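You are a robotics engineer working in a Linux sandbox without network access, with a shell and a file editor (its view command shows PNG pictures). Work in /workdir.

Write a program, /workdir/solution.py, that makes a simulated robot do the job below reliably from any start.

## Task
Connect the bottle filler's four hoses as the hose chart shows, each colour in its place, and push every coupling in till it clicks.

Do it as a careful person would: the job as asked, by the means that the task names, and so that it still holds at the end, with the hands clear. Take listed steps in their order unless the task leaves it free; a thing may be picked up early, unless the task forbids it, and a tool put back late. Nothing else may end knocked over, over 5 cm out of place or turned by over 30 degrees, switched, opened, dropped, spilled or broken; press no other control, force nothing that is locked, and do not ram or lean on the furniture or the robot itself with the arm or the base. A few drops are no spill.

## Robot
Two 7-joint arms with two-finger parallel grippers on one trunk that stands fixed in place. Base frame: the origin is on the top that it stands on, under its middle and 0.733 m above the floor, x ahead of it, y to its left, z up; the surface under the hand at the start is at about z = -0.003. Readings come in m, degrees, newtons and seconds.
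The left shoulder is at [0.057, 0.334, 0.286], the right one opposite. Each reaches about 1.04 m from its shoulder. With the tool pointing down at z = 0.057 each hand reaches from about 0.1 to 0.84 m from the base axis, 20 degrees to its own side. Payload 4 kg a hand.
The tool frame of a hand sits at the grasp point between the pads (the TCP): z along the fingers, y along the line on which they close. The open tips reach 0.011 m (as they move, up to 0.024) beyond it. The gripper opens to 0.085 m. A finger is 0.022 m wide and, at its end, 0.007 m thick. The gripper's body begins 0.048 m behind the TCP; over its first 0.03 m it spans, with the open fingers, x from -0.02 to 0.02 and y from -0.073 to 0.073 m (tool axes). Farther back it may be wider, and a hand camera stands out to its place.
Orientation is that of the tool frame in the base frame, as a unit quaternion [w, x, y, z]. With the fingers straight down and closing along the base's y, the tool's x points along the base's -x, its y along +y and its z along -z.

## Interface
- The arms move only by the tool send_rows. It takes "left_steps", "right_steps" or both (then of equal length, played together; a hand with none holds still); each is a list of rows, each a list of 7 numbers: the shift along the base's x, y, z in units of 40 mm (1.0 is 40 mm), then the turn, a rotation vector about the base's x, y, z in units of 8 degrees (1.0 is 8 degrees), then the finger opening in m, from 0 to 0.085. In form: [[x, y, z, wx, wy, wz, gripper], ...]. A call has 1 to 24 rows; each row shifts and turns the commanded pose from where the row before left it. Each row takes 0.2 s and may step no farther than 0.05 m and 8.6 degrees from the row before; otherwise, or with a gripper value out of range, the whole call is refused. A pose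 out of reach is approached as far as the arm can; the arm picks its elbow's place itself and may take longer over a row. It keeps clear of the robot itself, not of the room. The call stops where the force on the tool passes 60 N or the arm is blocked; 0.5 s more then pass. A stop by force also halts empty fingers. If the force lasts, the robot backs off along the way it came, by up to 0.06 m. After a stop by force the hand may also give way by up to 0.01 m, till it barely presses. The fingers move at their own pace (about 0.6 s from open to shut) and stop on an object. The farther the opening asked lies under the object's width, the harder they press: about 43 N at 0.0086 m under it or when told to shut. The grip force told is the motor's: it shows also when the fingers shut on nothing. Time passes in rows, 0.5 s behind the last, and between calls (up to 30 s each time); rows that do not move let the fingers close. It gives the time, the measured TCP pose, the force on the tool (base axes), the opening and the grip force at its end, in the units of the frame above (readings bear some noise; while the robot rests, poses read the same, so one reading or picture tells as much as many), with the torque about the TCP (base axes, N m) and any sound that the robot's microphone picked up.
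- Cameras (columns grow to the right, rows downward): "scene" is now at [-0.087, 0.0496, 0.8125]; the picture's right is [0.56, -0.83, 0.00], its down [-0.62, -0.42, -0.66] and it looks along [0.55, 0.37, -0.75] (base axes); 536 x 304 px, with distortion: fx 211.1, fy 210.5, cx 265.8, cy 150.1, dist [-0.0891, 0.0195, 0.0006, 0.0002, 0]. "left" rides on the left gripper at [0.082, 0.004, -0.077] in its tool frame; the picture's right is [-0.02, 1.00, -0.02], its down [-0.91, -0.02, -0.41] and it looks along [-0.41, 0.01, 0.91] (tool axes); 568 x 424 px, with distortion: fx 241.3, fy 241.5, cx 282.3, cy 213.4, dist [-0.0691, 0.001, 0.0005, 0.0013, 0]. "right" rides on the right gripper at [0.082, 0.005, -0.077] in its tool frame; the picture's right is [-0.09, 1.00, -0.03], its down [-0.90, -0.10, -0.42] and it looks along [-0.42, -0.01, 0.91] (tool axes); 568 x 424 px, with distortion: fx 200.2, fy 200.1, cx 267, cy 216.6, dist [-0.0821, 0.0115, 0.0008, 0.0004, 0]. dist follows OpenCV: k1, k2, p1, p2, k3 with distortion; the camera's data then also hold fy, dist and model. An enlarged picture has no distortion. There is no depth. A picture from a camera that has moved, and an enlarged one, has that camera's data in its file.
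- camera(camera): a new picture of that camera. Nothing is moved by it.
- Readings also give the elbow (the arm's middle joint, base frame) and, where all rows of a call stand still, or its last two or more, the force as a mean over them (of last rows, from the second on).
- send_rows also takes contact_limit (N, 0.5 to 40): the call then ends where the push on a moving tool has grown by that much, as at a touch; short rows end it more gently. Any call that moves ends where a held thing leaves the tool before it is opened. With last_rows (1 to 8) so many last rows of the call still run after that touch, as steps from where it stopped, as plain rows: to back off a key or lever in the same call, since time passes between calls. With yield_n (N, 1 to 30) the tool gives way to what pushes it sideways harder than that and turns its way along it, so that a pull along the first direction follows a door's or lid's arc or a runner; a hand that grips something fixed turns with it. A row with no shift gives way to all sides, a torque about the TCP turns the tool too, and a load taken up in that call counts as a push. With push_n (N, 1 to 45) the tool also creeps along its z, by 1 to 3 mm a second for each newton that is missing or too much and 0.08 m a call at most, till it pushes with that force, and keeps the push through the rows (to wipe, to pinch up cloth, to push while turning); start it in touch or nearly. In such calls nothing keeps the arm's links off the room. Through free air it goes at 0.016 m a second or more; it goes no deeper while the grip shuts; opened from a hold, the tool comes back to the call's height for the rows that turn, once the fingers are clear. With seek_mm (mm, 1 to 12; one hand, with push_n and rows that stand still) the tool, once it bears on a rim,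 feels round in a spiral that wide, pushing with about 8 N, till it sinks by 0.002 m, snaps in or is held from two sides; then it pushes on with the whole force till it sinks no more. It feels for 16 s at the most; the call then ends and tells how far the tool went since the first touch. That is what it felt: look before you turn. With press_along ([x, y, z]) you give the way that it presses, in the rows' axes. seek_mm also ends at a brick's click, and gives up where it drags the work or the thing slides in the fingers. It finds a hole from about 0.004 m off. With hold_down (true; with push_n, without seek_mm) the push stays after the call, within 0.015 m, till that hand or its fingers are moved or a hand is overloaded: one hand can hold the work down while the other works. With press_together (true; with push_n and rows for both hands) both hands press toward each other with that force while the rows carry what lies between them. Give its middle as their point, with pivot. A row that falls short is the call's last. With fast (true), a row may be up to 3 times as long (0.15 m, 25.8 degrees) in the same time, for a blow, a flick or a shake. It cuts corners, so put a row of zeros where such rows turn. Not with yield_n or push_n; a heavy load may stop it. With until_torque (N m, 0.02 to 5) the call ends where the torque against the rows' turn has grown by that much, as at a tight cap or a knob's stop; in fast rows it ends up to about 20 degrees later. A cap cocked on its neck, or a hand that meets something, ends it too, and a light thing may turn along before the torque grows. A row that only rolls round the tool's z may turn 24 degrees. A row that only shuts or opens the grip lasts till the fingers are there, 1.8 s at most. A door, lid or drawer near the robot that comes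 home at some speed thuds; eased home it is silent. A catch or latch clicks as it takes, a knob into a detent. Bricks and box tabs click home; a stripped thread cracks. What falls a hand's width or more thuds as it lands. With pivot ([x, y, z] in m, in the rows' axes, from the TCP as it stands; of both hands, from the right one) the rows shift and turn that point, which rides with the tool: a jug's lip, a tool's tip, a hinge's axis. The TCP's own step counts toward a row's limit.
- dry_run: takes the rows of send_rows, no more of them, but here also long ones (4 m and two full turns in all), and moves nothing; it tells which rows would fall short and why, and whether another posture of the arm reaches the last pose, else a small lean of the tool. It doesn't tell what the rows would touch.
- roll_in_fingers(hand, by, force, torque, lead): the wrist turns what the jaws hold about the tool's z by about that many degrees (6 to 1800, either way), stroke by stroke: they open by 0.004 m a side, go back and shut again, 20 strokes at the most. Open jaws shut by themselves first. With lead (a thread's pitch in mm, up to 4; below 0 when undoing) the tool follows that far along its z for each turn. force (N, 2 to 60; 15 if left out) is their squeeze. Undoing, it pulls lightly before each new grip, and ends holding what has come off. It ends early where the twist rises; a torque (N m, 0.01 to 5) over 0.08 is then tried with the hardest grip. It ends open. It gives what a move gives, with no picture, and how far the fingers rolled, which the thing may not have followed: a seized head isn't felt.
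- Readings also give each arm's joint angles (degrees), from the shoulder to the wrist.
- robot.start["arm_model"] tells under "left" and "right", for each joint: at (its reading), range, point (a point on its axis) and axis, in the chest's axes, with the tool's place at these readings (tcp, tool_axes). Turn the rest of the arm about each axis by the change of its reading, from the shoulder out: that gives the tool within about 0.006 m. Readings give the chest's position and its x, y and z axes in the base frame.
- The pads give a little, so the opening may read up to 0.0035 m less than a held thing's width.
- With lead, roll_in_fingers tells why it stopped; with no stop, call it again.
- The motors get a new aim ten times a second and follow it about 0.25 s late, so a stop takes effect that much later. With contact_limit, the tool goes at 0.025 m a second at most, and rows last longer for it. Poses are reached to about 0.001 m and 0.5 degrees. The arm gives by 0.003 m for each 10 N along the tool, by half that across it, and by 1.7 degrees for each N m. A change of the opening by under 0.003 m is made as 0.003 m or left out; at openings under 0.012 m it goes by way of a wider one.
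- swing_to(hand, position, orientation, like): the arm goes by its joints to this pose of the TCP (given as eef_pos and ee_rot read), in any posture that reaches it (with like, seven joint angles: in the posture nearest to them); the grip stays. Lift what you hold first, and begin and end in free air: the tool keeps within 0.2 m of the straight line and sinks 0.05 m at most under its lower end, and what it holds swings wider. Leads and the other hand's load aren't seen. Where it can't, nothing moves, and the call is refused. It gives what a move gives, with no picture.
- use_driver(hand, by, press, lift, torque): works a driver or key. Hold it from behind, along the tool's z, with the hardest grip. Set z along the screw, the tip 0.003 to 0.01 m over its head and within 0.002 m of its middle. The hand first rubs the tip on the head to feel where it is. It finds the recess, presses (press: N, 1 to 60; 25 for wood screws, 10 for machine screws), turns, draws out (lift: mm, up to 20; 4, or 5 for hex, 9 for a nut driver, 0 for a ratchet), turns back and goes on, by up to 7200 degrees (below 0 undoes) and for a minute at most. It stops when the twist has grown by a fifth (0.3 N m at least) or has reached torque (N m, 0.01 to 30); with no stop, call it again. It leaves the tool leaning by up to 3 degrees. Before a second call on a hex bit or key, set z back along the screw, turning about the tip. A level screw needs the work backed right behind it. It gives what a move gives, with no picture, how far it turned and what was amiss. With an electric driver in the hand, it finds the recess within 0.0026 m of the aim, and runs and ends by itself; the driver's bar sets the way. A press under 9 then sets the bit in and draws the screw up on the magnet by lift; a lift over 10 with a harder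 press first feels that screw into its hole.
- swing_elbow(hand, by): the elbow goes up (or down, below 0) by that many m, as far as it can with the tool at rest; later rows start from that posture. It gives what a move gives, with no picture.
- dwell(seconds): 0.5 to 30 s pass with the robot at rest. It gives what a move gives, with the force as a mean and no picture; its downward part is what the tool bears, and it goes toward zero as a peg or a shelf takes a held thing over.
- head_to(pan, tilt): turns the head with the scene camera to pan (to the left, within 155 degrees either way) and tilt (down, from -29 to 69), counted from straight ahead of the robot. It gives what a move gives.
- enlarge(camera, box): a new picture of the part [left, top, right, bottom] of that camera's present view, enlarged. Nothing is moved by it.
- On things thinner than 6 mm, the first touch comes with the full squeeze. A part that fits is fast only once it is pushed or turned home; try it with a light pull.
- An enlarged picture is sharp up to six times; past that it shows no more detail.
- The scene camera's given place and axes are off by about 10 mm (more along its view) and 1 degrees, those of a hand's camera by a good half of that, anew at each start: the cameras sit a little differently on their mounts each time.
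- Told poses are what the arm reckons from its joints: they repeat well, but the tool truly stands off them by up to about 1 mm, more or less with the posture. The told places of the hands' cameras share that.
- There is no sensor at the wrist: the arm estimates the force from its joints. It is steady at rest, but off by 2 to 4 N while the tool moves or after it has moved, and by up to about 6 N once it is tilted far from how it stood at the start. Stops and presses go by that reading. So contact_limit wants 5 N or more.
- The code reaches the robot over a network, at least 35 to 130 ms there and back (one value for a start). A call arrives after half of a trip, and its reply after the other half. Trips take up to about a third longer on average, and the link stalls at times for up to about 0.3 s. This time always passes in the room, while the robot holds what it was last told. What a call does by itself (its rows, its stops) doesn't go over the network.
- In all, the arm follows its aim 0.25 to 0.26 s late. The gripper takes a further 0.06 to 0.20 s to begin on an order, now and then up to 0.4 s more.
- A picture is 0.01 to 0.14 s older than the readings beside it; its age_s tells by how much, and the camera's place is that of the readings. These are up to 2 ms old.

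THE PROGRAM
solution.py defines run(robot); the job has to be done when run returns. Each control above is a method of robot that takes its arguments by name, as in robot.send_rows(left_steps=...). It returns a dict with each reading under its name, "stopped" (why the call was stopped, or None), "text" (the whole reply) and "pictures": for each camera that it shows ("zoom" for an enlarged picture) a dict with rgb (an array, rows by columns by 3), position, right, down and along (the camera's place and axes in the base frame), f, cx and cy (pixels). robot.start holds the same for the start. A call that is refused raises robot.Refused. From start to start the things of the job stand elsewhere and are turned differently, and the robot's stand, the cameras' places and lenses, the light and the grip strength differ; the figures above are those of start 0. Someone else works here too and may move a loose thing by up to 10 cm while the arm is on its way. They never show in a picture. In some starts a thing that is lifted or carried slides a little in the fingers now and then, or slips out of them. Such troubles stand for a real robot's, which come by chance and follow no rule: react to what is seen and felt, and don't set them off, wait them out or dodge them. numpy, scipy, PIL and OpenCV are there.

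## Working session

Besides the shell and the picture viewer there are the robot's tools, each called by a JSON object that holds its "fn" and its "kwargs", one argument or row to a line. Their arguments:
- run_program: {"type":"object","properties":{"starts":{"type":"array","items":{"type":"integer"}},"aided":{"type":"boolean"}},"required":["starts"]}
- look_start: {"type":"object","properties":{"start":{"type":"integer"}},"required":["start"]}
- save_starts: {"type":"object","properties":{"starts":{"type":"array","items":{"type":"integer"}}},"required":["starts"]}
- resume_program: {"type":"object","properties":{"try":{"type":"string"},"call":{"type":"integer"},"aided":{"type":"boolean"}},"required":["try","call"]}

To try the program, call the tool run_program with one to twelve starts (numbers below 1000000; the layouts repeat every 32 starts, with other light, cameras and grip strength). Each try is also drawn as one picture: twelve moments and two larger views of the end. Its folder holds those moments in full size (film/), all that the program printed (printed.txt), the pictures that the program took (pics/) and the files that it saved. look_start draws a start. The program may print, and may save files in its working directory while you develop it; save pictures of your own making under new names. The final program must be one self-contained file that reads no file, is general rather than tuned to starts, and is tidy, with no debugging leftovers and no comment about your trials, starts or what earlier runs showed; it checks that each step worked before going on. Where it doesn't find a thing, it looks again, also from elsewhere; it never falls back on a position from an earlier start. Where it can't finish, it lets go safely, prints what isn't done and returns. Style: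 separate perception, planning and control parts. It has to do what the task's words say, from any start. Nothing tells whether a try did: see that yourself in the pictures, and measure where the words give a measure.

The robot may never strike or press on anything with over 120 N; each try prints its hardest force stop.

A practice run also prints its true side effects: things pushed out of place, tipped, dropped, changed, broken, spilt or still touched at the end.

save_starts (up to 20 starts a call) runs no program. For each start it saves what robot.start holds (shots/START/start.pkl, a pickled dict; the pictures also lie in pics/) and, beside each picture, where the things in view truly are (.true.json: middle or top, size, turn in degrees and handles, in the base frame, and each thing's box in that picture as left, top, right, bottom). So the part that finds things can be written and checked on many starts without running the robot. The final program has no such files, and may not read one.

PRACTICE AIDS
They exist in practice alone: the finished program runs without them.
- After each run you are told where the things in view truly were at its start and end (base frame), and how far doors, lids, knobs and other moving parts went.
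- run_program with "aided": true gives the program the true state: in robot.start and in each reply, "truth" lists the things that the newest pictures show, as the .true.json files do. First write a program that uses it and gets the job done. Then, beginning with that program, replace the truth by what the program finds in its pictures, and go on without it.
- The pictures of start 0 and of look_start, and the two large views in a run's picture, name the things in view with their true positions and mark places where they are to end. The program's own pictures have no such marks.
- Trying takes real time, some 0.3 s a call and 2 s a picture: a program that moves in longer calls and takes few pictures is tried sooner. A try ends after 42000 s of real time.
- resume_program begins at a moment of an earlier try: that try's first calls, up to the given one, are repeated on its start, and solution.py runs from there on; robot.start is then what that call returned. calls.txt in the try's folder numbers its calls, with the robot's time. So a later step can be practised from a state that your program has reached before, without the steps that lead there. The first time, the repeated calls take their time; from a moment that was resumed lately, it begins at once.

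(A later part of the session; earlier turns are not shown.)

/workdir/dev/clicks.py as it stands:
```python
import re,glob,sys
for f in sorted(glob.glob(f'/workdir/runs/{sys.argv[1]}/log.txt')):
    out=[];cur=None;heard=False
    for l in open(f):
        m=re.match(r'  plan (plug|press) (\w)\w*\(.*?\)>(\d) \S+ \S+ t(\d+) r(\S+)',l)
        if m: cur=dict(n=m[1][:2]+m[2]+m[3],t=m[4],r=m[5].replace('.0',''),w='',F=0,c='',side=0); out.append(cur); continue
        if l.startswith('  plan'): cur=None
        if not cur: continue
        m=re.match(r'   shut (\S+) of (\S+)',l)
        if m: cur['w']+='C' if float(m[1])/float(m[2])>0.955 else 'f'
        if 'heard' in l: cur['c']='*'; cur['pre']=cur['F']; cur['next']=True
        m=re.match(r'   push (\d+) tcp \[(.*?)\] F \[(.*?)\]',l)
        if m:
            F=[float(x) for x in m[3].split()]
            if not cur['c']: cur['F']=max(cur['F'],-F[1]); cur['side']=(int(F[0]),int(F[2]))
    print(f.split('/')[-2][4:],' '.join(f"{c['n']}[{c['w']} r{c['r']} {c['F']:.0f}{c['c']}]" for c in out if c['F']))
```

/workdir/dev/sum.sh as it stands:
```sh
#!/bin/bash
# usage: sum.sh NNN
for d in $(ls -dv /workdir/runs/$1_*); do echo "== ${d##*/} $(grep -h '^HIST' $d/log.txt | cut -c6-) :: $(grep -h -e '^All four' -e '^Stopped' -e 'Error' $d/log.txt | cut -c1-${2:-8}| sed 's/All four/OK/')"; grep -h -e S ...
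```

{"fn": "run_program", "kwargs": {
  "starts": [8,9,10,11,12,13,14,15],
  "aided": true
}}

```text
start 8: the program ran to its end; ended at 746 s after 485 calls; force stops 0; side effects: none; picture: runs/020_start8/film.png
truly, at the start (base frame, m): red hose middle [0.395, -0.06, 0.001]; red hose coupling middle [0.239, -0.001, 0.0], turned -74.0 degrees; red hose coupling middle [0.534, -0.173, 0.0], turned 45.0 degrees; blue hose middle [0.642, -0.082, 0.0]; blue hose coupling middle [0.465, -0.059, 0.0], turned 78.0 degrees; blue hose coupling middle [0.818, -0.101, 0.0], turned -88.0 degrees; yellow hose middle [0.515, -0.057, -0.003]; yellow hose coupling middle [0.337, -0.026, 0.001], turned 84.0 degrees; yellow hose coupling middle [0.694, -0.069, 0.0], turned -89.0 degrees; green hose middle [0.558, -0.003, -0.003]; green hose coupling middle [0.386, 0.029, 0.0], turned 57.0 degrees; green hose coupling middle [0.737, 0.008, 0.0], turned -81.0 degrees; hose chart middle [0.544, 0.379, 0.243], turned 0.0 degrees
truly, at the end (base frame, m): red hose middle [0.354, -0.003, 0.039]; red hose coupling middle [0.3, 0.094, 0.045], turned 178.0 degrees; red hose coupling middle [0.405, 0.094, 0.045], turned 180.0 degrees; blue hose middle [0.51, -0.002, 0.037]; blue hose coupling middle [0.465, 0.094, 0.045], turned 1.0 degrees; blue hose coupling middle [0.543, 0.095, 0.045], turned 2.0 degrees; yellow hose middle [0.701, 0.011, 0.035]; yellow hose coupling middle [0.595, 0.095, 0.045], turned -176.0 degrees; yellow hose coupling middle [0.8, 0.095, 0.044], turned -178.0 degrees; green hose middle [0.698, -0.002, 0.039]; green hose coupling middle [0.647, 0.094, 0.045], turned -1.0 degrees; green hose coupling middle [0.73, 0.095, 0.045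], turned -166.0 degrees; hose chart middle [0.544, 0.379, 0.243], turned 0.0 degrees

start 9: the program ran to its end; ended at 655 s after 429 calls; force stops 0; side effects: none; picture: runs/020_start9/film.png
truly, at the start (base frame, m): red hose middle [0.383, -0.122, 0.001]; red hose coupling middle [0.213, -0.158, 0.001], turned 87.0 degrees; red hose coupling middle [0.557, -0.091, 0.002], turned -62.0 degrees; blue hose middle [0.479, -0.119, -0.001]; blue hose coupling middle [0.301, -0.111, 0.001], turned -93.0 degrees; blue hose coupling middle [0.657, -0.127, 0.001], turned 89.0 degrees; yellow hose middle [0.593, -0.028, -0.001]; yellow hose coupling middle [0.417, -0.018, 0.001], turned -86.0 degrees; yellow hose coupling middle [0.753, -0.092, 0.001], turned 46.0 degrees; green hose middle [0.464, 0.028, -0.001]; green hose coupling middle [0.286, 0.01, 0.001], turned -85.0 degrees; green hose coupling middle [0.642, 0.037, 0.001], turned 93.0 degrees; hose chart middle [0.524, 0.355, 0.249], turned -7.0 degrees; small empty bottle middle [0.677, 0.164, 0.048], turned -143.0 degrees
truly, at the end (base frame, m): red hose middle [0.325, 0.012, 0.034]; red hose coupling middle [0.269, 0.108, 0.042], turned -1.0 degrees; red hose coupling middle [0.376, 0.102, 0.042], turned -4.0 degrees; blue hose middle [0.473, 0.002, 0.031]; blue hose coupling middle [0.432, 0.099, 0.042], turned 173.0 degrees; blue hose coupling middle [0.516, 0.093, 0.042], turned 180.0 degrees; yellow hose middle [0.664, 0.002, 0.037]; yellow hose coupling middle [0.564, 0.09, 0.042], turned 175.0 degrees; yellow hose coupling middle [0.766, 0.08, 0.042], turned 178.0 degrees; green hose middle [0.659, -0.008, 0.031]; green hose coupling middle [0.612, 0.088, 0.042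], turned 175.0 degrees; green hose coupling middle [0.701, 0.083, 0.042], turned -180.0 degrees; hose chart middle [0.524, 0.355, 0.249], turned -7.0 degrees

start 10: the program ran to its end; ended at 777 s after 537 calls; force stops 0; side effects: none; picture: runs/020_start10/film.png
truly, at the start (base frame, m): red hose middle [0.451, -0.128, -0.004]; red hose coupling middle [0.275, -0.099, -0.001], turned -111.0 degrees; red hose coupling middle [0.628, -0.156, -0.001], turned 93.0 degrees; blue hose middle [0.538, -0.009, -0.002]; blue hose coupling middle [0.382, -0.011, 0.0], turned -50.0 degrees; blue hose coupling middle [0.685, -0.075, -0.001], turned 34.0 degrees; yellow hose middle [0.55, -0.155, -0.002]; yellow hose coupling middle [0.387, -0.083, -0.002], turned 62.0 degrees; yellow hose coupling middle [0.717, -0.217, -0.002], turned -105.0 degrees; green hose middle [0.639, -0.006, -0.003]; green hose coupling middle [0.461, 0.002, -0.001], turned -79.0 degrees; green hose coupling middle [0.816, -0.032, -0.001], turned 80.0 degrees; hose chart middle [0.645, 0.371, 0.243], turned -6.0 degrees
truly, at the end (base frame, m): red hose middle [0.424, 0.016, 0.03]; red hose coupling middle [0.374, 0.116, 0.04], turned 39.0 degrees; red hose coupling middle [0.48, 0.106, 0.04], turned -7.0 degrees; blue hose middle [0.616, 0.026, 0.029]; blue hose coupling middle [0.537, 0.1, 0.04], turned 175.0 degrees; blue hose coupling middle [0.619, 0.091, 0.04], turned 177.0 degrees; yellow hose middle [0.765, -0.007, 0.033]; yellow hose coupling middle [0.667, 0.086, 0.04], turned -5.0 degrees; yellow hose coupling middle [0.869, 0.066, 0.04], turned 178.0 degrees; green hose middle [0.738, -0.008, 0.022]; green hose coupling middle [0.716, 0.081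, 0.041], turned 177.0 degrees; green hose coupling middle [0.804, 0.073, 0.04], turned 177.0 degrees

start 11: the program ran to its end; ended at 781 s after 508 calls; force stops 0; side effects: none; picture: runs/020_start11/film.png
truly, at the start (base frame, m): red hose middle [0.548, -0.08, 0.0]; red hose coupling middle [0.376, -0.128, 0.003], turned -77.0 degrees; red hose coupling middle [0.727, -0.059, 0.003], turned 94.0 degrees; blue hose middle [0.429, 0.031, 0.0]; blue hose coupling middle [0.262, -0.038, 0.002], turned -67.0 degrees; blue hose coupling middle [0.593, 0.105, 0.002], turned 114.0 degrees; yellow hose middle [0.653, 0.016, -0.001]; yellow hose coupling middle [0.473, -0.002, 0.003], turned -95.0 degrees; yellow hose coupling middle [0.829, 0.051, 0.003], turned 149.0 degrees; green hose middle [0.507, -0.033, 0.0]; green hose coupling middle [0.344, -0.096, 0.003], turned -56.0 degrees; green hose coupling middle [0.684, -0.018, 0.003], turned 82.0 degrees; hose chart middle [0.517, 0.377, 0.25], turned 4.0 degrees; small empty bottle middle [0.685, 0.219, 0.048], turned 157.0 degrees
truly, at the end (base frame, m): red hose middle [0.364, 0.002, 0.041]; red hose coupling middle [0.287, 0.089, 0.047], turned -175.0 degrees; red hose coupling middle [0.391, 0.101, 0.047], turned -175.0 degrees; blue hose middle [0.505, 0.018, 0.037]; blue hose coupling middle [0.45, 0.108, 0.047], turned -175.0 degrees; blue hose coupling middle [0.528, 0.117, 0.047], turned -170.0 degrees; yellow hose middle [0.694, 0.052, 0.038]; yellow hose coupling middle [0.58, 0.123, 0.047], turned -169.0 degrees; yellow hose coupling middle [0.783, 0.146, 0.047], turned -173.0 degrees; green hose middle [0.693, 0.038, 0.042]; green hose coupling middle [0.632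, 0.128, 0.047], turned -173.0 degrees; green hose coupling middle [0.714, 0.138, 0.047], turned -171.0 degrees; hose chart middle [0.517, 0.377, 0.25], turned 4.0 degrees

start 12: the program ran to its end; ended at 668 s after 484 calls; force stops 0; side effects: none; picture: runs/020_start12/film.png
truly, at the start (base frame, m): red hose middle [0.404, -0.144, -0.005]; red hose coupling middle [0.225, -0.163, -0.001], turned 99.0 degrees; red hose coupling middle [0.584, -0.134, -0.001], turned -88.0 degrees; blue hose middle [0.597, -0.108, -0.005]; blue hose coupling middle [0.427, -0.046, -0.001], turned -112.0 degrees; blue hose coupling middle [0.771, -0.151, -0.001], turned 79.0 degrees; yellow hose middle [0.692, -0.003, -0.005]; yellow hose coupling middle [0.519, 0.044, -0.001], turned -108.0 degrees; yellow hose coupling middle [0.866, -0.037, -0.001], turned 73.0 degrees; green hose middle [0.521, 0.003, -0.005]; green hose coupling middle [0.344, 0.036, -0.001], turned -101.0 degrees; green hose coupling middle [0.698, -0.037, -0.001], turned 78.0 degrees; hose chart middle [0.542, 0.364, 0.239], turned -2.0 degrees; small empty bottle middle [0.689, 0.19, 0.045], turned -142.0 degrees; small empty bottle middle [0.797, 0.132, 0.045], turned 158.0 degrees
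truly, at the end (base frame, m): red hose middle [0.347, -0.011, 0.033]; red hose coupling middle [0.293, 0.088, 0.044], turned 30.0 degrees; red hose coupling middle [0.398, 0.083, 0.044], turned -3.0 degrees; blue hose middle [0.497, -0.018, 0.033]; blue hose coupling middle [0.459, 0.08, 0.044], turned 175.0 degrees; blue hose coupling middle [0.535, 0.077, 0.044], turned -5.0 degrees; yellow hose middle [0.692, -0.015, 0.039]; yellow hose coupling middle [0.588, 0.074, 0.044], turned 176.0 degrees; yellow hose coupling middle [0.794, 0.064, 0.044], turned 176.0 degrees; green hose middle [0.683, -0.027, 0.032]; green hose coupling middle [0.642, 0.072, 0.044], turned 174.0 degrees; green hose coupling middle [0.722, 0.067, 0.044], turned -179.0 degrees; hose chart middle [0.542, 0.364, 0.239], turned -2.0 degrees

start 13: the program ran to its end; ended at 760 s after 489 calls; force stops 0; side effects: none; picture: runs/020_start13/film.png
truly, at the start (base frame, m): red hose middle [0.533, -0.146, 0.001]; red hose coupling middle [0.355, -0.122, 0.004], turned 80.0 degrees; red hose coupling middle [0.711, -0.145, 0.004], turned -78.0 degrees; blue hose middle [0.389, -0.028, 0.001]; blue hose coupling middle [0.209, -0.024, 0.004], turned 82.0 degrees; blue hose coupling middle [0.568, -0.029, 0.004], turned -91.0 degrees; yellow hose middle [0.641, 0.025, 0.001]; yellow hose coupling middle [0.47, 0.08, 0.004], turned -108.0 degrees; yellow hose coupling middle [0.812, -0.03, 0.004], turned 73.0 degrees; green hose middle [0.428, 0.049, 0.001]; green hose coupling middle [0.255, 0.085, 0.004], turned 93.0 degrees; green hose coupling middle [0.596, -0.013, 0.004], turned 67.0 degrees; hose chart middle [0.524, 0.398, 0.259], turned -1.0 degrees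; small empty bottle middle [0.702, 0.269, 0.052], turned -145.0 degrees
truly, at the end (base frame, m): red hose middle [0.335, 0.023, 0.041]; red hose coupling middle [0.273, 0.119, 0.048], turned 2.0 degrees; red hose coupling middle [0.378, 0.117, 0.048], turned 3.0 degrees; blue hose middle [0.482, 0.019, 0.037]; blue hose coupling middle [0.437, 0.117, 0.048], turned -1.0 degrees; blue hose coupling middle [0.516, 0.114, 0.047], turned -5.0 degrees; yellow hose middle [0.672, 0.028, 0.038]; yellow hose coupling middle [0.568, 0.114, 0.048], turned 180.0 degrees; yellow hose coupling middle [0.772, 0.109, 0.048], turned 179.0 degrees; green hose middle [0.667, 0.015, 0.041]; green hose coupling middle [0.619, 0.113, 0.048], turned -2.0 degrees; green hose coupling middle [0.703, 0.111, 0.048], turned -128.0 degrees; hose chart middle [0.524, 0.398, 0.259], turned -1.0 degrees

start 14: the program ran to its end; ended at 679 s after 449 calls; force stops 0; side effects: none; picture: runs/020_start14/film.png
truly, at the start (base frame, m): red hose middle [0.411, -0.042, 0.001]; red hose coupling middle [0.234, -0.056, 0.004], turned 123.0 degrees; red hose coupling middle [0.589, -0.029, 0.004], turned -120.0 degrees; blue hose middle [0.502, -0.087, 0.001]; blue hose coupling middle [0.323, -0.087, 0.004], turned 98.0 degrees; blue hose coupling middle [0.68, -0.091, 0.004], turned 111.0 degrees; yellow hose middle [0.603, 0.071, 0.001]; yellow hose coupling middle [0.44, 0.008, 0.004], turned -48.0 degrees; yellow hose coupling middle [0.776, 0.112, 0.004], turned 102.0 degrees; green hose middle [0.455, 0.045, 0.004]; green hose coupling middle [0.277, 0.051, 0.003], turned -87.0 degrees; green hose coupling middle [0.631, 0.017, 0.004], turned 71.0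 degrees; hose chart middle [0.521, 0.424, 0.241], turned 3.0 degrees; small empty bottle middle [0.717, 0.246, 0.053], turned -177.0 degrees
truly, at the end (base frame, m): red hose middle [0.353, 0.042, 0.034]; red hose coupling middle [0.289, 0.134, 0.045], turned 4.0 degrees; red hose coupling middle [0.396, 0.139, 0.045], turned 0.0 degrees; blue hose middle [0.502, 0.048, 0.034]; blue hose coupling middle [0.452, 0.141, 0.045], turned 7.0 degrees; blue hose coupling middle [0.536, 0.143, 0.045], turned 2.0 degrees; yellow hose middle [0.692, 0.068, 0.041]; yellow hose coupling middle [0.584, 0.146, 0.045], turned -175.0 degrees; yellow hose coupling middle [0.786, 0.156, 0.045], turned -178.0 degrees; green hose middle [0.686, 0.057, 0.034]; green hose coupling middle [0.632, 0.148, 0.045], turned -179.0 degrees; green hose coupling middle [0.722, 0.153, 0.045], turned -175.0 degrees; hose chart middle [0.521, 0.424, 0.241], turned 3.0 degrees

start 15: the program ran to its end; ended at 687 s after 481 calls; force stops 0; side effects: none; picture: runs/020_start15/film.png
truly, at the start (base frame, m): red hose middle [0.424, -0.153, 0.005]; red hose coupling middle [0.245, -0.142, 0.008], turned 89.0 degrees; red hose coupling middle [0.6, -0.191, 0.008], turned -112.0 degrees; blue hose middle [0.518, -0.096, 0.005]; blue hose coupling middle [0.342, -0.075, 0.008], turned 81.0 degrees; blue hose coupling middle [0.691, -0.137, 0.008], turned -102.0 degrees; yellow hose middle [0.49, 0.04, 0.006]; yellow hose coupling middle [0.319, 0.095, 0.008], turned -105.0 degrees; yellow hose coupling middle [0.664, -0.008, 0.01], turned 58.0 degrees; green hose middle [0.504, -0.01, 0.006]; green hose coupling middle [0.326, -0.023, 0.008], turned -99.0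 degrees; green hose coupling middle [0.677, 0.037, 0.009], turned 56.0 degrees; hose chart middle [0.528, 0.357, 0.254], turned -4.0 degrees; small empty bottle middle [0.74, 0.22, 0.056], turned 156.0 degrees
truly, at the end (base frame, m): red hose middle [0.329, 0.003, 0.042]; red hose coupling middle [0.273, 0.1, 0.053], turned 138.0 degrees; red hose coupling middle [0.377, 0.098, 0.053], turned -1.0 degrees; blue hose middle [0.519, 0.029, 0.063]; blue hose coupling middle [0.439, 0.097, 0.053], turned -1.0 degrees; blue hose coupling middle [0.515, 0.095, 0.053], turned -1.0 degrees; yellow hose middle [0.662, 0.008, 0.048]; yellow hose coupling middle [0.567, 0.093, 0.053], turned 177.0 degrees; yellow hose coupling middle [0.773, 0.088, 0.053], turned 173.0 degrees; green hose middle [0.665, -0.007, 0.046]; green hose coupling middle [0.621, 0.093, 0.053], turned -1.0 degrees; green hose coupling middle [0.702, 0.09, 0.053], turned -174.0 degrees; hose chart middle [0.528, 0.357, 0.254], turned -4.0 degrees
```

```bash
cd /workdir/dev; ./sum.sh 020; python3 clicks.py '020*' | cut -c1-260
```

```text
== 020_start8 plr0 plr1 plb2 plb3 plg6 drg drg ply7 plg5 ply4 :: OK
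== 020_start9 plr0 plr1 plb2 plb3 ply7 plg6 plg5 ply4 :: OK
== 020_start10 plr0 shb plb2 prb2 plb3 plg6 plg5 prg5 ply7 plr1 ply4 :: OK
== 020_start11 plr0 plr1 plg6 prg6 plg5 plb2 drb plb3 ply7 ply4 :: OK
== 020_start12 plb2 plb3 plr0 plr1 plg6 plg5 ray dry ply7 ply4 :: OK
== 020_start13 plr0 plr1 drg ply7 plb2 plb3 dry ply4 plg6 plg5 :: OK
== 020_start14 ray plb2 plb3 plr0 plr1 ply7 plg6 plg5 ply4 :: OK
== 020_start15 plb2 plb3 plr0 plr1 plg6 plg5 ply7 pry7 ply4 :: OK
   STOP  16 : the held thing left the tool [493 -13  83] [-10.86 -30.12  15.25]
start10 plb2[f r0/0 30] plg6[f r0/-12 21*] plg5[f r0/0 34] prg5[f r0/0 25*] ply7[f r0/-30 22*] plr1[f r0/0 20*] ply4[f r0/0 20*]
start11 plr0[C r0/0 24*] plr1[f r0/0 24*] plg6[C r0/-12 35] plg5[f r0/0 20*] plb2[f r0/0 20*] plb3[f r0/0 21*] ply7[C r0/-24 25*]
start12 plb2[C r0/0 20*] plr1[f r0/0 19*] plg5[C r0/0 21*] ply7[f r0/-12 18*] ply4[f r0/0 20*]
start13 plr0[C r0/0 24*] plr1[f r0/0 20*] ply7[C r0/-12 24*] plb2[f r0/0 19*] plb3[f r0/0 27*] ply4[f r0/0 19*]
start14 plb3[f r0/0 20*] plr0[C r0/0 20*] plr1[f r0/0 19*] ply7[C r0/-24 24*] plg5[f r0/0 20*]
start15 plb2[C r0/0 24*] plb3[f r0/0 19*] plr1[f r0/0 19*] plg6[C r0/0 20*] plg5[f r-7/0 20*] ply7[C r-14/-18 30] pry7[C r-6/-6 29*] ply4[C r0/0 25*]
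start8 plr0[C r0/0 19*] plr1[f r0/0 24*] plb3[f r0/0 24*] plg6[C r0/-6 20*] ply7[C r0/-18 25*] plg5[f r0/0 19*]
start9 plr0[C r0/0 20*] plr1[f r-7/0 20*] plb2[C r0/0 25*] plb3[f r0/0 20*] ply7[C r0/-12 20*] plg6[C r7/0 20*] plg5[f r0/0 20*] ply4[f r0/0 19*]
```

{"fn": "run_program", "kwargs": {
  "starts": [16,17,18,19,20,21,22,23,29,7,6,1],
  "aided": true
}}

```text
start 16: the program ran to its end; ended at 782 s after 534 calls; force stops 0; side effects: bf red hose a on the floor; bf red hose b on the floor; picture: runs/021_start16/film.png
truly, at the start (base frame, m): red hose middle [0.507, -0.26, 0.001]; red hose coupling middle [0.331, -0.267, 0.004], turned -102.0 degrees; red hose coupling middle [0.669, -0.192, 0.004], turned 111.0 degrees; blue hose middle [0.613, -0.193, 0.004]; blue hose coupling middle [0.452, -0.113, 0.004], turned 52.0 degrees; blue hose coupling middle [0.784, -0.246, 0.004], turned -99.0 degrees; yellow hose middle [0.51, -0.173, 0.001]; yellow hose coupling middle [0.335, -0.209, 0.004], turned -91.0 degrees; yellow hose coupling middle [0.678, -0.121, 0.004], turned 91.0 degrees; green hose middle [0.507, -0.067, 0.001]; green hose coupling middle [0.327, -0.074, 0.004], turned -92.0 degrees; green hose coupling middle [0.686, -0.054, 0.004], turned 98.0 degrees; hose chart middle [0.531, 0.308, 0.259], turned 0.0 degrees
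truly, at the end (base frame, m): red hose middle [0.783, -0.412, -0.728]; red hose coupling middle [0.95, -0.349, -0.726], turned 112.0 degrees; red hose coupling middle [0.627, -0.501, -0.725], turned -67.0 degrees; blue hose middle [0.497, -0.073, 0.039]; blue hose coupling middle [0.452, 0.024, 0.048], turned 1.0 degrees; blue hose coupling middle [0.531, 0.024, 0.048], turned 0.0 degrees; yellow hose middle [0.689, -0.059, 0.043]; yellow hose coupling middle [0.583, 0.024, 0.048], turned 175.0 degrees; yellow hose coupling middle [0.787, 0.025, 0.048], turned 180.0 degrees; green hose middle [0.684, -0.072, 0.035]; green hose coupling middle [0.634, 0.023, 0.048], turned 0.0 degrees; green hose coupling middle [0.718, 0.025, 0.048], turned -165.0 degrees; hose chart middle [0.531, 0.308, 0.259], turned 0.0 degrees

start 17: the program ran to its end; ended at 860 s after 560 calls; force stops 0; side effects: none; picture: runs/021_start17/film.png
truly, at the start (base frame, m): red hose middle [0.374, -0.02, 0.004]; red hose coupling middle [0.196, -0.035, 0.007], turned -89.0 degrees; red hose coupling middle [0.554, -0.017, 0.007], turned 89.0 degrees; blue hose middle [0.413, 0.127, 0.004]; blue hose coupling middle [0.235, 0.122, 0.007], turned -85.0 degrees; blue hose coupling middle [0.592, 0.114, 0.007], turned -114.0 degrees; yellow hose middle [0.626, 0.124, 0.004]; yellow hose coupling middle [0.464, 0.184, 0.007], turned -100.0 degrees; yellow hose coupling middle [0.779, 0.05, 0.007], turned 45.0 degrees; green hose middle [0.516, 0.125, 0.008]; green hose coupling middle [0.339, 0.096, 0.007], turned -80.0 degrees; green hose coupling middle [0.689, 0.167, 0.006], turned 98.0 degrees; hose chart middle [0.493, 0.474, 0.243], turned 1.0 degrees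; small empty bottle middle [0.665, 0.269, 0.052], turned -159.0 degrees
truly, at the end (base frame, m): red hose middle [0.316, 0.093, 0.04]; red hose coupling middle [0.254, 0.187, 0.049], turned -180.0 degrees; red hose coupling middle [0.361, 0.189, 0.049], turned -177.0 degrees; blue hose middle [0.456, 0.093, 0.044]; blue hose coupling middle [0.418, 0.19, 0.049], turned -3.0 degrees; blue hose coupling middle [0.499, 0.191, 0.049], turned 3.0 degrees; yellow hose middle [0.65, 0.11, 0.049]; yellow hose coupling middle [0.55, 0.192, 0.05], turned -177.0 degrees; yellow hose coupling middle [0.753, 0.197, 0.05], turned 179.0 degrees; green hose middle [0.615, 0.113, 0.045]; green hose coupling middle [0.6, 0.193, 0.05], turned -180.0 degrees; green hose coupling middle [0.686, 0.195, 0.05], turned -178.0 degrees; hose chart middle [0.493, 0.474, 0.243], turned 1.0 degrees

start 18: the program ran to its end; ended at 708 s after 489 calls; force stops 0; side effects: none; picture: runs/021_start18/film.png
truly, at the start (base frame, m): red hose middle [0.382, -0.208, -0.002]; red hose coupling middle [0.216, -0.267, 0.0], turned 103.0 degrees; red hose coupling middle [0.554, -0.158, 0.0], turned -53.0 degrees; blue hose middle [0.482, -0.182, -0.003]; blue hose coupling middle [0.31, -0.13, 0.0], turned -108.0 degrees; blue hose coupling middle [0.652, -0.242, 0.0], turned 64.0 degrees; yellow hose middle [0.477, -0.069, -0.003]; yellow hose coupling middle [0.297, -0.071, 0.0], turned 82.0 degrees; yellow hose coupling middle [0.649, -0.029, 0.0], turned -65.0 degrees; green hose middle [0.556, -0.064, -0.001]; green hose coupling middle [0.383, -0.015, -0.001], turned -111.0 degrees; green hose coupling middle [0.733, -0.082, -0.001], turned 87.0 degrees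; hose chart middle [0.551, 0.288, 0.246], turned 0.0 degrees
truly, at the end (base frame, m): red hose middle [0.339, -0.065, 0.02]; red hose coupling middle [0.281, 0.027, 0.044], turned 176.0 degrees; red hose coupling middle [0.386, 0.022, 0.044], turned 178.0 degrees; blue hose middle [0.442, -0.043, 0.041]; blue hose coupling middle [0.446, 0.019, 0.044], turned 173.0 degrees; blue hose coupling middle [0.523, 0.016, 0.044], turned 174.0 degrees; yellow hose middle [0.679, -0.075, 0.036]; yellow hose coupling middle [0.576, 0.013, 0.044], turned -4.0 degrees; yellow hose coupling middle [0.781, 0.004, 0.044], turned -176.0 degrees; green hose middle [0.672, -0.088, 0.034]; green hose coupling middle [0.628, 0.01, 0.044], turned -179.0 degrees; green hose coupling middle [0.711, 0.007, 0.044], turned -180.0 degrees; hose chart middle [0.551, 0.288, 0.246], turned 0.0 degrees

start 19: the program ran to its end; ended at 700 s after 456 calls; force stops 0; side effects: none; picture: runs/021_start19/film.png
truly, at the start (base frame, m): red hose middle [0.542, -0.113, -0.003]; red hose coupling middle [0.362, -0.113, 0.0], turned 87.0 degrees; red hose coupling middle [0.722, -0.095, 0.0], turned -79.0 degrees; blue hose middle [0.477, -0.074, -0.003]; blue hose coupling middle [0.298, -0.065, 0.0], turned 94.0 degrees; blue hose coupling middle [0.657, -0.091, 0.0], turned -93.0 degrees; yellow hose middle [0.438, -0.011, 0.009]; yellow hose coupling middle [0.259, -0.03, 0.0], turned -83.0 degrees; yellow hose coupling middle [0.614, 0.013, 0.001], turned 100.0 degrees; green hose middle [0.515, 0.077, 0.06]; green hose coupling middle [0.533, 0.235, 0.066], turned -33.0 degrees; green hose coupling middle [0.565, -0.067, 0.001], turned -134.0 degrees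; hose chart middle [0.523, 0.389, 0.242], turned 1.0 degrees
truly, at the end (base frame, m): red hose middle [0.342, 0.002, 0.036]; red hose coupling middle [0.282, 0.099, 0.045], turned 0.0 degrees; red hose coupling middle [0.386, 0.1, 0.045], turned 2.0 degrees; blue hose middle [0.528, 0.023, 0.041]; blue hose coupling middle [0.449, 0.101, 0.045], turned 4.0 degrees; blue hose coupling middle [0.524, 0.104, 0.045], turned 2.0 degrees; yellow hose middle [0.681, 0.022, 0.035]; yellow hose coupling middle [0.577, 0.104, 0.045], turned -178.0 degrees; yellow hose coupling middle [0.783, 0.107, 0.045], turned 179.0 degrees; green hose middle [0.648, 0.015, 0.036]; green hose coupling middle [0.63, 0.105, 0.045], turned 1.0 degrees; green hose coupling middle [0.711, 0.106, 0.045], turned 0.0 degrees; hose chart middle [0.523, 0.389, 0.242], turned 1.0 degrees

start 20: the program ran to its end; ended at 1201 s after 800 calls; force stops 0; side effects: none; picture: runs/021_start20/film.png
truly, at the start (base frame, m): red hose middle [0.463, -0.069, 0.008]; red hose coupling middle [0.288, -0.057, 0.006], turned -102.0 degrees; red hose coupling middle [0.629, -0.022, 0.006], turned 101.0 degrees; blue hose middle [0.426, -0.154, 0.004]; blue hose coupling middle [0.268, -0.079, 0.006], turned -106.0 degrees; blue hose coupling middle [0.59, -0.222, 0.007], turned 67.0 degrees; yellow hose middle [0.473, -0.085, 0.007]; yellow hose coupling middle [0.307, -0.146, 0.006], turned 106.0 degrees; yellow hose coupling middle [0.644, -0.056, 0.006], turned -86.0 degrees; green hose middle [0.582, -0.083, 0.005]; green hose coupling middle [0.409, -0.047, 0.006], turned -95.0 degrees; green hose coupling middle [0.748, -0.128, 0.007], turned 61.0 degrees;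 hose chart middle [0.55, 0.293, 0.25], turned -4.0 degrees
truly, at the end (base frame, m): red hose middle [0.371, -0.055, 0.04]; red hose coupling middle [0.288, 0.03, 0.047], turned 176.0 degrees; red hose coupling middle [0.394, 0.022, 0.048], turned 179.0 degrees; blue hose middle [0.48, -0.077, 0.035]; blue hose coupling middle [0.45, 0.018, 0.047], turned 171.0 degrees; blue hose coupling middle [0.532, 0.012, 0.047], turned 179.0 degrees; yellow hose middle [0.495, -0.084, 0.034]; yellow hose coupling middle [0.581, 0.009, 0.048], turned -15.0 degrees; yellow hose coupling middle [0.544, -0.146, 0.006], turned -88.0 degrees; green hose middle [0.634, -0.123, 0.026]; green hose coupling middle [0.48, -0.131, 0.014], turned -117.0 degrees; green hose coupling middle [0.718, 0.0, 0.047], turned 175.0 degrees; hose chart middle [0.55, 0.293, 0.25], turned -4.0 degrees

start 21: the program ran to its end; ended at 833 s after 559 calls; force stops 1, the hardest at 60 N; side effects: none; picture: runs/021_start21/film.png
truly, at the start (base frame, m): red hose middle [0.439, -0.077, -0.004]; red hose coupling middle [0.268, -0.123, -0.001], turned -72.0 degrees; red hose coupling middle [0.616, -0.053, -0.001], turned 97.0 degrees; blue hose middle [0.539, -0.185, -0.004]; blue hose coupling middle [0.362, -0.162, -0.001], turned 79.0 degrees; blue hose coupling middle [0.715, -0.177, -0.001], turned -80.0 degrees; yellow hose middle [0.501, -0.008, 0.002]; yellow hose coupling middle [0.327, 0.004, -0.001], turned 60.0 degrees; yellow hose coupling middle [0.675, 0.0, 0.0], turned -17.0 degrees; green hose middle [0.595, -0.022, -0.001]; green hose coupling middle [0.419, 0.01, -0.002], turned 75.0 degrees; green hose coupling middle [0.772, -0.054, -0.001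], turned -98.0 degrees; hose chart middle [0.58, 0.317, 0.243], turned -6.0 degrees; small empty bottle middle [0.695, 0.148, 0.045], turned 121.0 degrees
truly, at the end (base frame, m): red hose middle [0.369, -0.017, 0.032]; red hose coupling middle [0.325, 0.083, 0.04], turned -10.0 degrees; red hose coupling middle [0.431, 0.074, 0.04], turned -7.0 degrees; blue hose middle [0.525, -0.029, 0.03]; blue hose coupling middle [0.487, 0.07, 0.04], turned -5.0 degrees; blue hose coupling middle [0.571, 0.062, 0.039], turned -6.0 degrees; yellow hose middle [0.721, -0.029, 0.027]; yellow hose coupling middle [0.619, 0.058, 0.039], turned 173.0 degrees; yellow hose coupling middle [0.821, 0.043, 0.04], turned 175.0 degrees; green hose middle [0.706, -0.044, 0.033]; green hose coupling middle [0.667, 0.055, 0.04], turned -5.0 degrees; green hose coupling middle [0.756, 0.049, 0.039], turned -4.0 degrees; hose chart middle [0.58, 0.317, 0.243], turned -6.0 degrees

start 22: the program ran to its end; ended at 1279 s after 800 calls; force stops 0; side effects: none; picture: runs/021_start22/film.png
truly, at the start (base frame, m): red hose middle [0.58, -0.268, -0.004]; red hose coupling middle [0.404, -0.26, -0.002], turned 73.0 degrees; red hose coupling middle [0.759, -0.257, -0.002], turned -86.0 degrees; blue hose middle [0.488, -0.185, -0.005]; blue hose coupling middle [0.314, -0.142, -0.002], turned -114.0 degrees; blue hose coupling middle [0.661, -0.227, -0.002], turned 81.0 degrees; yellow hose middle [0.512, -0.224, 0.002]; yellow hose coupling middle [0.346, -0.288, -0.001], turned -39.0 degrees; yellow hose coupling middle [0.682, -0.17, -0.002], turned 103.0 degrees; green hose middle [0.585, -0.136, -0.005]; green hose coupling middle [0.407, -0.131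, -0.002], turned -91.0 degrees; green hose coupling middle [0.763, -0.145, -0.002], turned 89.0 degrees; hose chart middle [0.619, 0.24, 0.245], turned -4.0 degrees
truly, at the end (base frame, m): red hose middle [0.413, -0.126, 0.011]; red hose coupling middle [0.334, -0.003, 0.039], turned 176.0 degrees; red hose coupling middle [0.573, -0.17, -0.001], turned 78.0 degrees; blue hose middle [0.536, -0.114, 0.021]; blue hose coupling middle [0.496, -0.016, 0.039], turned -2.0 degrees; blue hose coupling middle [0.58, -0.025, 0.039], turned -6.0 degrees; yellow hose middle [0.434, -0.166, 0.001]; yellow hose coupling middle [0.256, -0.175, -0.002], turned -87.0 degrees; yellow hose coupling middle [0.61, -0.165, -0.002], turned 79.0 degrees; green hose middle [0.669, -0.139, 0.01]; green hose coupling middle [0.504, -0.136, -0.002], turned 75.0 degrees; green hose coupling middle [0.765, -0.039, 0.039], turned 179.0 degrees; hose chart middle [0.619, 0.24, 0.245], turned -4.0 degrees

start 23: the program ran to its end; ended at 980 s after 635 calls; force stops 0; side effects: none; picture: runs/021_start23/film.png
truly, at the start (base frame, m): red hose middle [0.446, -0.129, 0.0]; red hose coupling middle [0.271, -0.158, 0.003], turned -80.0 degrees; red hose coupling middle [0.624, -0.11, 0.003], turned 93.0 degrees; blue hose middle [0.504, -0.01, 0.0]; blue hose coupling middle [0.327, 0.013, 0.003], turned 86.0 degrees; blue hose coupling middle [0.679, -0.039, 0.003], turned 84.0 degrees; yellow hose middle [0.513, 0.062, 0.002]; yellow hose coupling middle [0.337, 0.029, 0.003], turned -80.0 degrees; yellow hose coupling middle [0.684, 0.109, 0.003], turned 103.0 degrees; green hose middle [0.603, 0.059, 0.0]; green hose coupling middle [0.426, 0.083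, 0.003], turned -98.0 degrees; green hose coupling middle [0.778, 0.025, 0.003], turned 77.0 degrees; hose chart middle [0.572, 0.394, 0.256], turned 0.0 degrees
truly, at the end (base frame, m): red hose middle [0.385, 0.021, 0.034]; red hose coupling middle [0.326, 0.115, 0.044], turned 143.0 degrees; red hose coupling middle [0.433, 0.115, 0.045], turned 1.0 degrees; blue hose middle [0.534, 0.019, 0.033]; blue hose coupling middle [0.489, 0.115, 0.044], turned 158.0 degrees; blue hose coupling middle [0.573, 0.112, 0.044], turned -3.0 degrees; yellow hose middle [0.726, 0.03, 0.035]; yellow hose coupling middle [0.622, 0.112, 0.044], turned -180.0 degrees; yellow hose coupling middle [0.823, 0.112, 0.044], turned 179.0 degrees; green hose middle [0.721, 0.017, 0.038]; green hose coupling middle [0.67, 0.111, 0.045], turned -178.0 degrees; green hose coupling middle [0.759, 0.113, 0.044], turned -178.0 degrees; hose chart middle [0.572, 0.394, 0.256], turned 0.0 degrees

start 29: the program ran to its end; ended at 768 s after 539 calls; force stops 0; side effects: none; picture: runs/021_start29/film.png
truly, at the start (base frame, m): red hose middle [0.445, 0.201, 0.004]; red hose coupling middle [0.279, 0.263, 0.002], turned 56.0 degrees; red hose coupling middle [0.618, 0.17, 0.003], turned -80.0 degrees; blue hose middle [0.571, 0.173, 0.0]; blue hose coupling middle [0.394, 0.198, 0.003], turned 35.0 degrees; blue hose coupling middle [0.748, 0.178, 0.002], turned -82.0 degrees; yellow hose middle [0.477, 0.311, 0.0]; yellow hose coupling middle [0.304, 0.344, 0.002], turned 76.0 degrees; yellow hose coupling middle [0.644, 0.25, 0.003], turned -98.0 degrees; green hose middle [0.524, 0.264, -0.001]; green hose coupling middle [0.351, 0.215, 0.003], turned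 118.0 degrees; green hose coupling middle [0.696, 0.313, 0.002], turned -74.0 degrees; hose chart middle [0.494, 0.667, 0.246], turned 6.0 degrees; small empty bottle middle [0.707, 0.541, 0.049], turned 151.0 degrees
truly, at the end (base frame, m): red hose middle [0.334, 0.275, 0.024]; red hose coupling middle [0.282, 0.359, 0.045], turned -174.0 degrees; red hose coupling middle [0.388, 0.37, 0.045], turned -172.0 degrees; blue hose middle [0.446, 0.318, 0.045]; blue hose coupling middle [0.445, 0.377, 0.045], turned 9.0 degrees; yellow hose middle [0.69, 0.321, 0.04]; yellow hose coupling middle [0.778, 0.414, 0.045], turned 4.0 degrees; green hose middle [0.686, 0.308, 0.034]; green hose coupling middle [0.625, 0.396, 0.045], turned 5.0 degrees; green hose coupling middle [0.711, 0.407, 0.045], turned -8.0 degrees

start 7: the program ran to its end; ended at 1181 s after 812 calls; force stops 0; side effects: none; picture: runs/021_start7/film.png
truly, at the start (base frame, m): red hose middle [0.462, -0.126, 0.002]; red hose coupling middle [0.289, -0.113, 0.004], turned -68.0 degrees; red hose coupling middle [0.638, -0.151, 0.002], turned 83.0 degrees; blue hose middle [0.521, -0.108, 0.002]; blue hose coupling middle [0.342, -0.106, 0.002], turned 82.0 degrees; blue hose coupling middle [0.699, -0.094, 0.002], turned -80.0 degrees; yellow hose middle [0.695, 0.084, 0.0]; yellow hose coupling middle [0.517, 0.075, 0.003], turned -88.0 degrees; yellow hose coupling middle [0.872, 0.078, 0.003], turned 72.0 degrees; green hose middle [0.464, -0.026, 0.0]; green hose coupling middle [0.286, -0.007, 0.003], turned 87.0 degrees; green hose coupling middle [0.642, -0.031, 0.003], turned 102.0 degrees; hose chart middle [0.592, 0.384, 0.253], turned -1.0 degrees
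truly, at the end (base frame, m): red hose middle [0.407, 0.026, 0.029]; red hose coupling middle [0.347, 0.121, 0.044], turned 177.0 degrees; red hose coupling middle [0.454, 0.117, 0.044], turned -179.0 degrees; blue hose middle [0.551, 0.018, 0.034]; blue hose coupling middle [0.51, 0.115, 0.043], turned 177.0 degrees; blue hose coupling middle [0.594, 0.111, 0.044], turned 180.0 degrees; yellow hose middle [0.772, -0.036, 0.019]; yellow hose coupling middle [0.619, -0.106, 0.003], turned -78.0 degrees; yellow hose coupling middle [0.845, 0.102, 0.043], turned 180.0 degrees; green hose middle [0.454, -0.111, 0.0]; green hose coupling middle [0.276, -0.089, 0.003], turned -99.0 degrees; green hose coupling middle [0.632, -0.122, 0.003], turned 88.0 degrees; hose chart middle [0.592, 0.384, 0.253], turned -1.0 degrees

start 6: the program ran to its end; ended at 654 s after 462 calls; force stops 0; side effects: none; picture: runs/021_start6/film.png
truly, at the start (base frame, m): red hose middle [0.452, -0.088, 0.001]; red hose coupling middle [0.272, -0.093, 0.004], turned 90.0 degrees; red hose coupling middle [0.631, -0.07, 0.004], turned -85.0 degrees; blue hose middle [0.438, 0.028, 0.002]; blue hose coupling middle [0.264, -0.018, 0.004], turned 108.0 degrees; blue hose coupling middle [0.617, 0.053, 0.004], turned -77.0 degrees; yellow hose middle [0.669, 0.006, 0.002]; yellow hose coupling middle [0.501, 0.073, 0.004], turned -111.0 degrees; yellow hose coupling middle [0.838, -0.057, 0.004], turned 69.0 degrees; green hose middle [0.525, -0.009, 0.001]; green hose coupling middle [0.354, -0.064, 0.004], turned 109.0 degrees; green hose coupling middle [0.701, 0.029, 0.004], turned -69.0 degrees; hose chart middle [0.564, 0.401, 0.247], turned -5.0 degrees
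truly, at the end (base frame, m): red hose middle [0.352, 0.037, 0.039]; red hose coupling middle [0.295, 0.138, 0.049], turned 172.0 degrees; red hose coupling middle [0.399, 0.129, 0.049], turned -6.0 degrees; blue hose middle [0.494, 0.023, 0.04]; blue hose coupling middle [0.46, 0.123, 0.049], turned -4.0 degrees; blue hose coupling middle [0.536, 0.117, 0.05], turned -2.0 degrees; yellow hose middle [0.68, 0.021, 0.044]; yellow hose coupling middle [0.589, 0.113, 0.049], turned 169.0 degrees; yellow hose coupling middle [0.794, 0.094, 0.049], turned 177.0 degrees; green hose middle [0.642, 0.041, 0.044]; green hose coupling middle [0.642, 0.108, 0.049], turned 172.0 degrees; green hose coupling middle [0.722, 0.099, 0.049], turned 174.0 degrees; hose chart middle [0.564, 0.401, 0.247], turned -5.0 degrees

start 1: the program ran to its end; ended at 924 s after 657 calls; force stops 0; side effects: none; picture: runs/021_start1/film.png
truly, at the start (base frame, m): red hose middle [0.431, -0.007, -0.003]; red hose coupling middle [0.254, 0.02, 0.0], turned 83.0 degrees; red hose coupling middle [0.609, -0.035, 0.0], turned -103.0 degrees; blue hose middle [0.592, -0.016, -0.002]; blue hose coupling middle [0.412, -0.02, 0.001], turned -51.0 degrees; blue hose coupling middle [0.772, -0.015, 0.0], turned 91.0 degrees; yellow hose middle [0.706, 0.053, -0.003]; yellow hose coupling middle [0.526, 0.052, 0.0], turned 94.0 degrees; yellow hose coupling middle [0.886, 0.064, 0.0], turned 103.0 degrees; green hose middle [0.519, 0.172, -0.002]; green hose coupling middle [0.34, 0.172, 0.002], turned 103.0 degrees; green hose coupling middle [0.696, 0.143, 0.0], turned -104.0 degrees; hose chart middle [0.541, 0.47, 0.243], turned 3.0 degrees
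truly, at the end (base frame, m): red hose middle [0.376, 0.079, 0.035]; red hose coupling middle [0.312, 0.172, 0.044], turned 57.0 degrees; red hose coupling middle [0.417, 0.178, 0.045], turned 6.0 degrees; blue hose middle [0.524, 0.088, 0.034]; blue hose coupling middle [0.477, 0.182, 0.044], turned -178.0 degrees; blue hose coupling middle [0.555, 0.186, 0.044], turned -173.0 degrees; yellow hose middle [0.717, 0.111, 0.04]; yellow hose coupling middle [0.607, 0.189, 0.045], turned -172.0 degrees; yellow hose coupling middle [0.812, 0.201, 0.044], turned -175.0 degrees; green hose middle [0.713, 0.099, 0.033]; green hose coupling middle [0.659, 0.192, 0.044], turned 4.0 degrees; green hose coupling middle [0.742, 0.197, 0.044], turned -1.0 degrees; hose chart middle [0.541, 0.47, 0.243], turned 3.0 degrees
```

```bash
cd /workdir/dev; ./sum.sh 021 8 4
```

```text
== 021_start1 rag shy shb plr0 plr1 plb2 drb plg6 drb drg plb3 plg5 ply7 ply4 :: OK
== 021_start6 plr0 plr1 plg6 plg5 plb2 shb! plb3 ply7 ply4 :: OK
   STOP  17 : the arm was blocked [ 393 -156   81] [-1.4  4.9 -1.1]
== 021_start7 ray shy shb drb shg plr0 plr1 dry plb2 plb3 ply7 shg drg drg drg shy! shg shg drg plg6! :: Stopped:
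   STOP  6 : the force on the tool changed by as much as was asked [ 283 -248   38] [-1.2 -1.2  0.2]
== 021_start16 plb2 plb3 shy ply7 plg6 plg5 ply4! ply4! dry ply4 :: Stopped:
== 021_start17 shg rag dry plr0 plr1 plg6 plg5 drb plb2 plb3 ply7 ply4 :: OK
== 021_start18 plb2 plb3 plr0 plr1 plg6 drg ply7 shy ply4 plg5 :: OK
== 021_start19 plb2 plr0 plr1 plb3 ply7 ply4 shg plg6 plg5 :: OK
== 021_start20 plb3 plb2 dry shy shy plr0 dry drr plr1 plg6 drg drg drg shy drg drg dry shg! ply4 plg5! :: Stopped:
== 021_start21 plr0 plr1 plb2 plb3 plg6 shy! drg shg! drg ply7 plg5 ply4 :: OK
   STOP  17 : the arm was blocked [  30 -149   85] [ 6.1  7.9 -3.8]
   STOP  1 : the force on the tool passed its limit at 60 N (the readings are from after the stop) [ 192 -194   36] [ 1.79 -0.87  4.16]
== 021_start22 plb2 shr shr drr plb3 shy shg drg shy dry plr0 prr0 plg6 dry drr shy drg drg dry shy :: Stopped:
== 021_start23 shb plb2 plb3 shy plr0 plr1 shy dry ray ply7 shy ply4 plg6 plg5 :: OK
== 021_start29 shb plb2 plb3 plr0 plr1 ply7 dry shy plg6 plg5 ply4 :: OK
```

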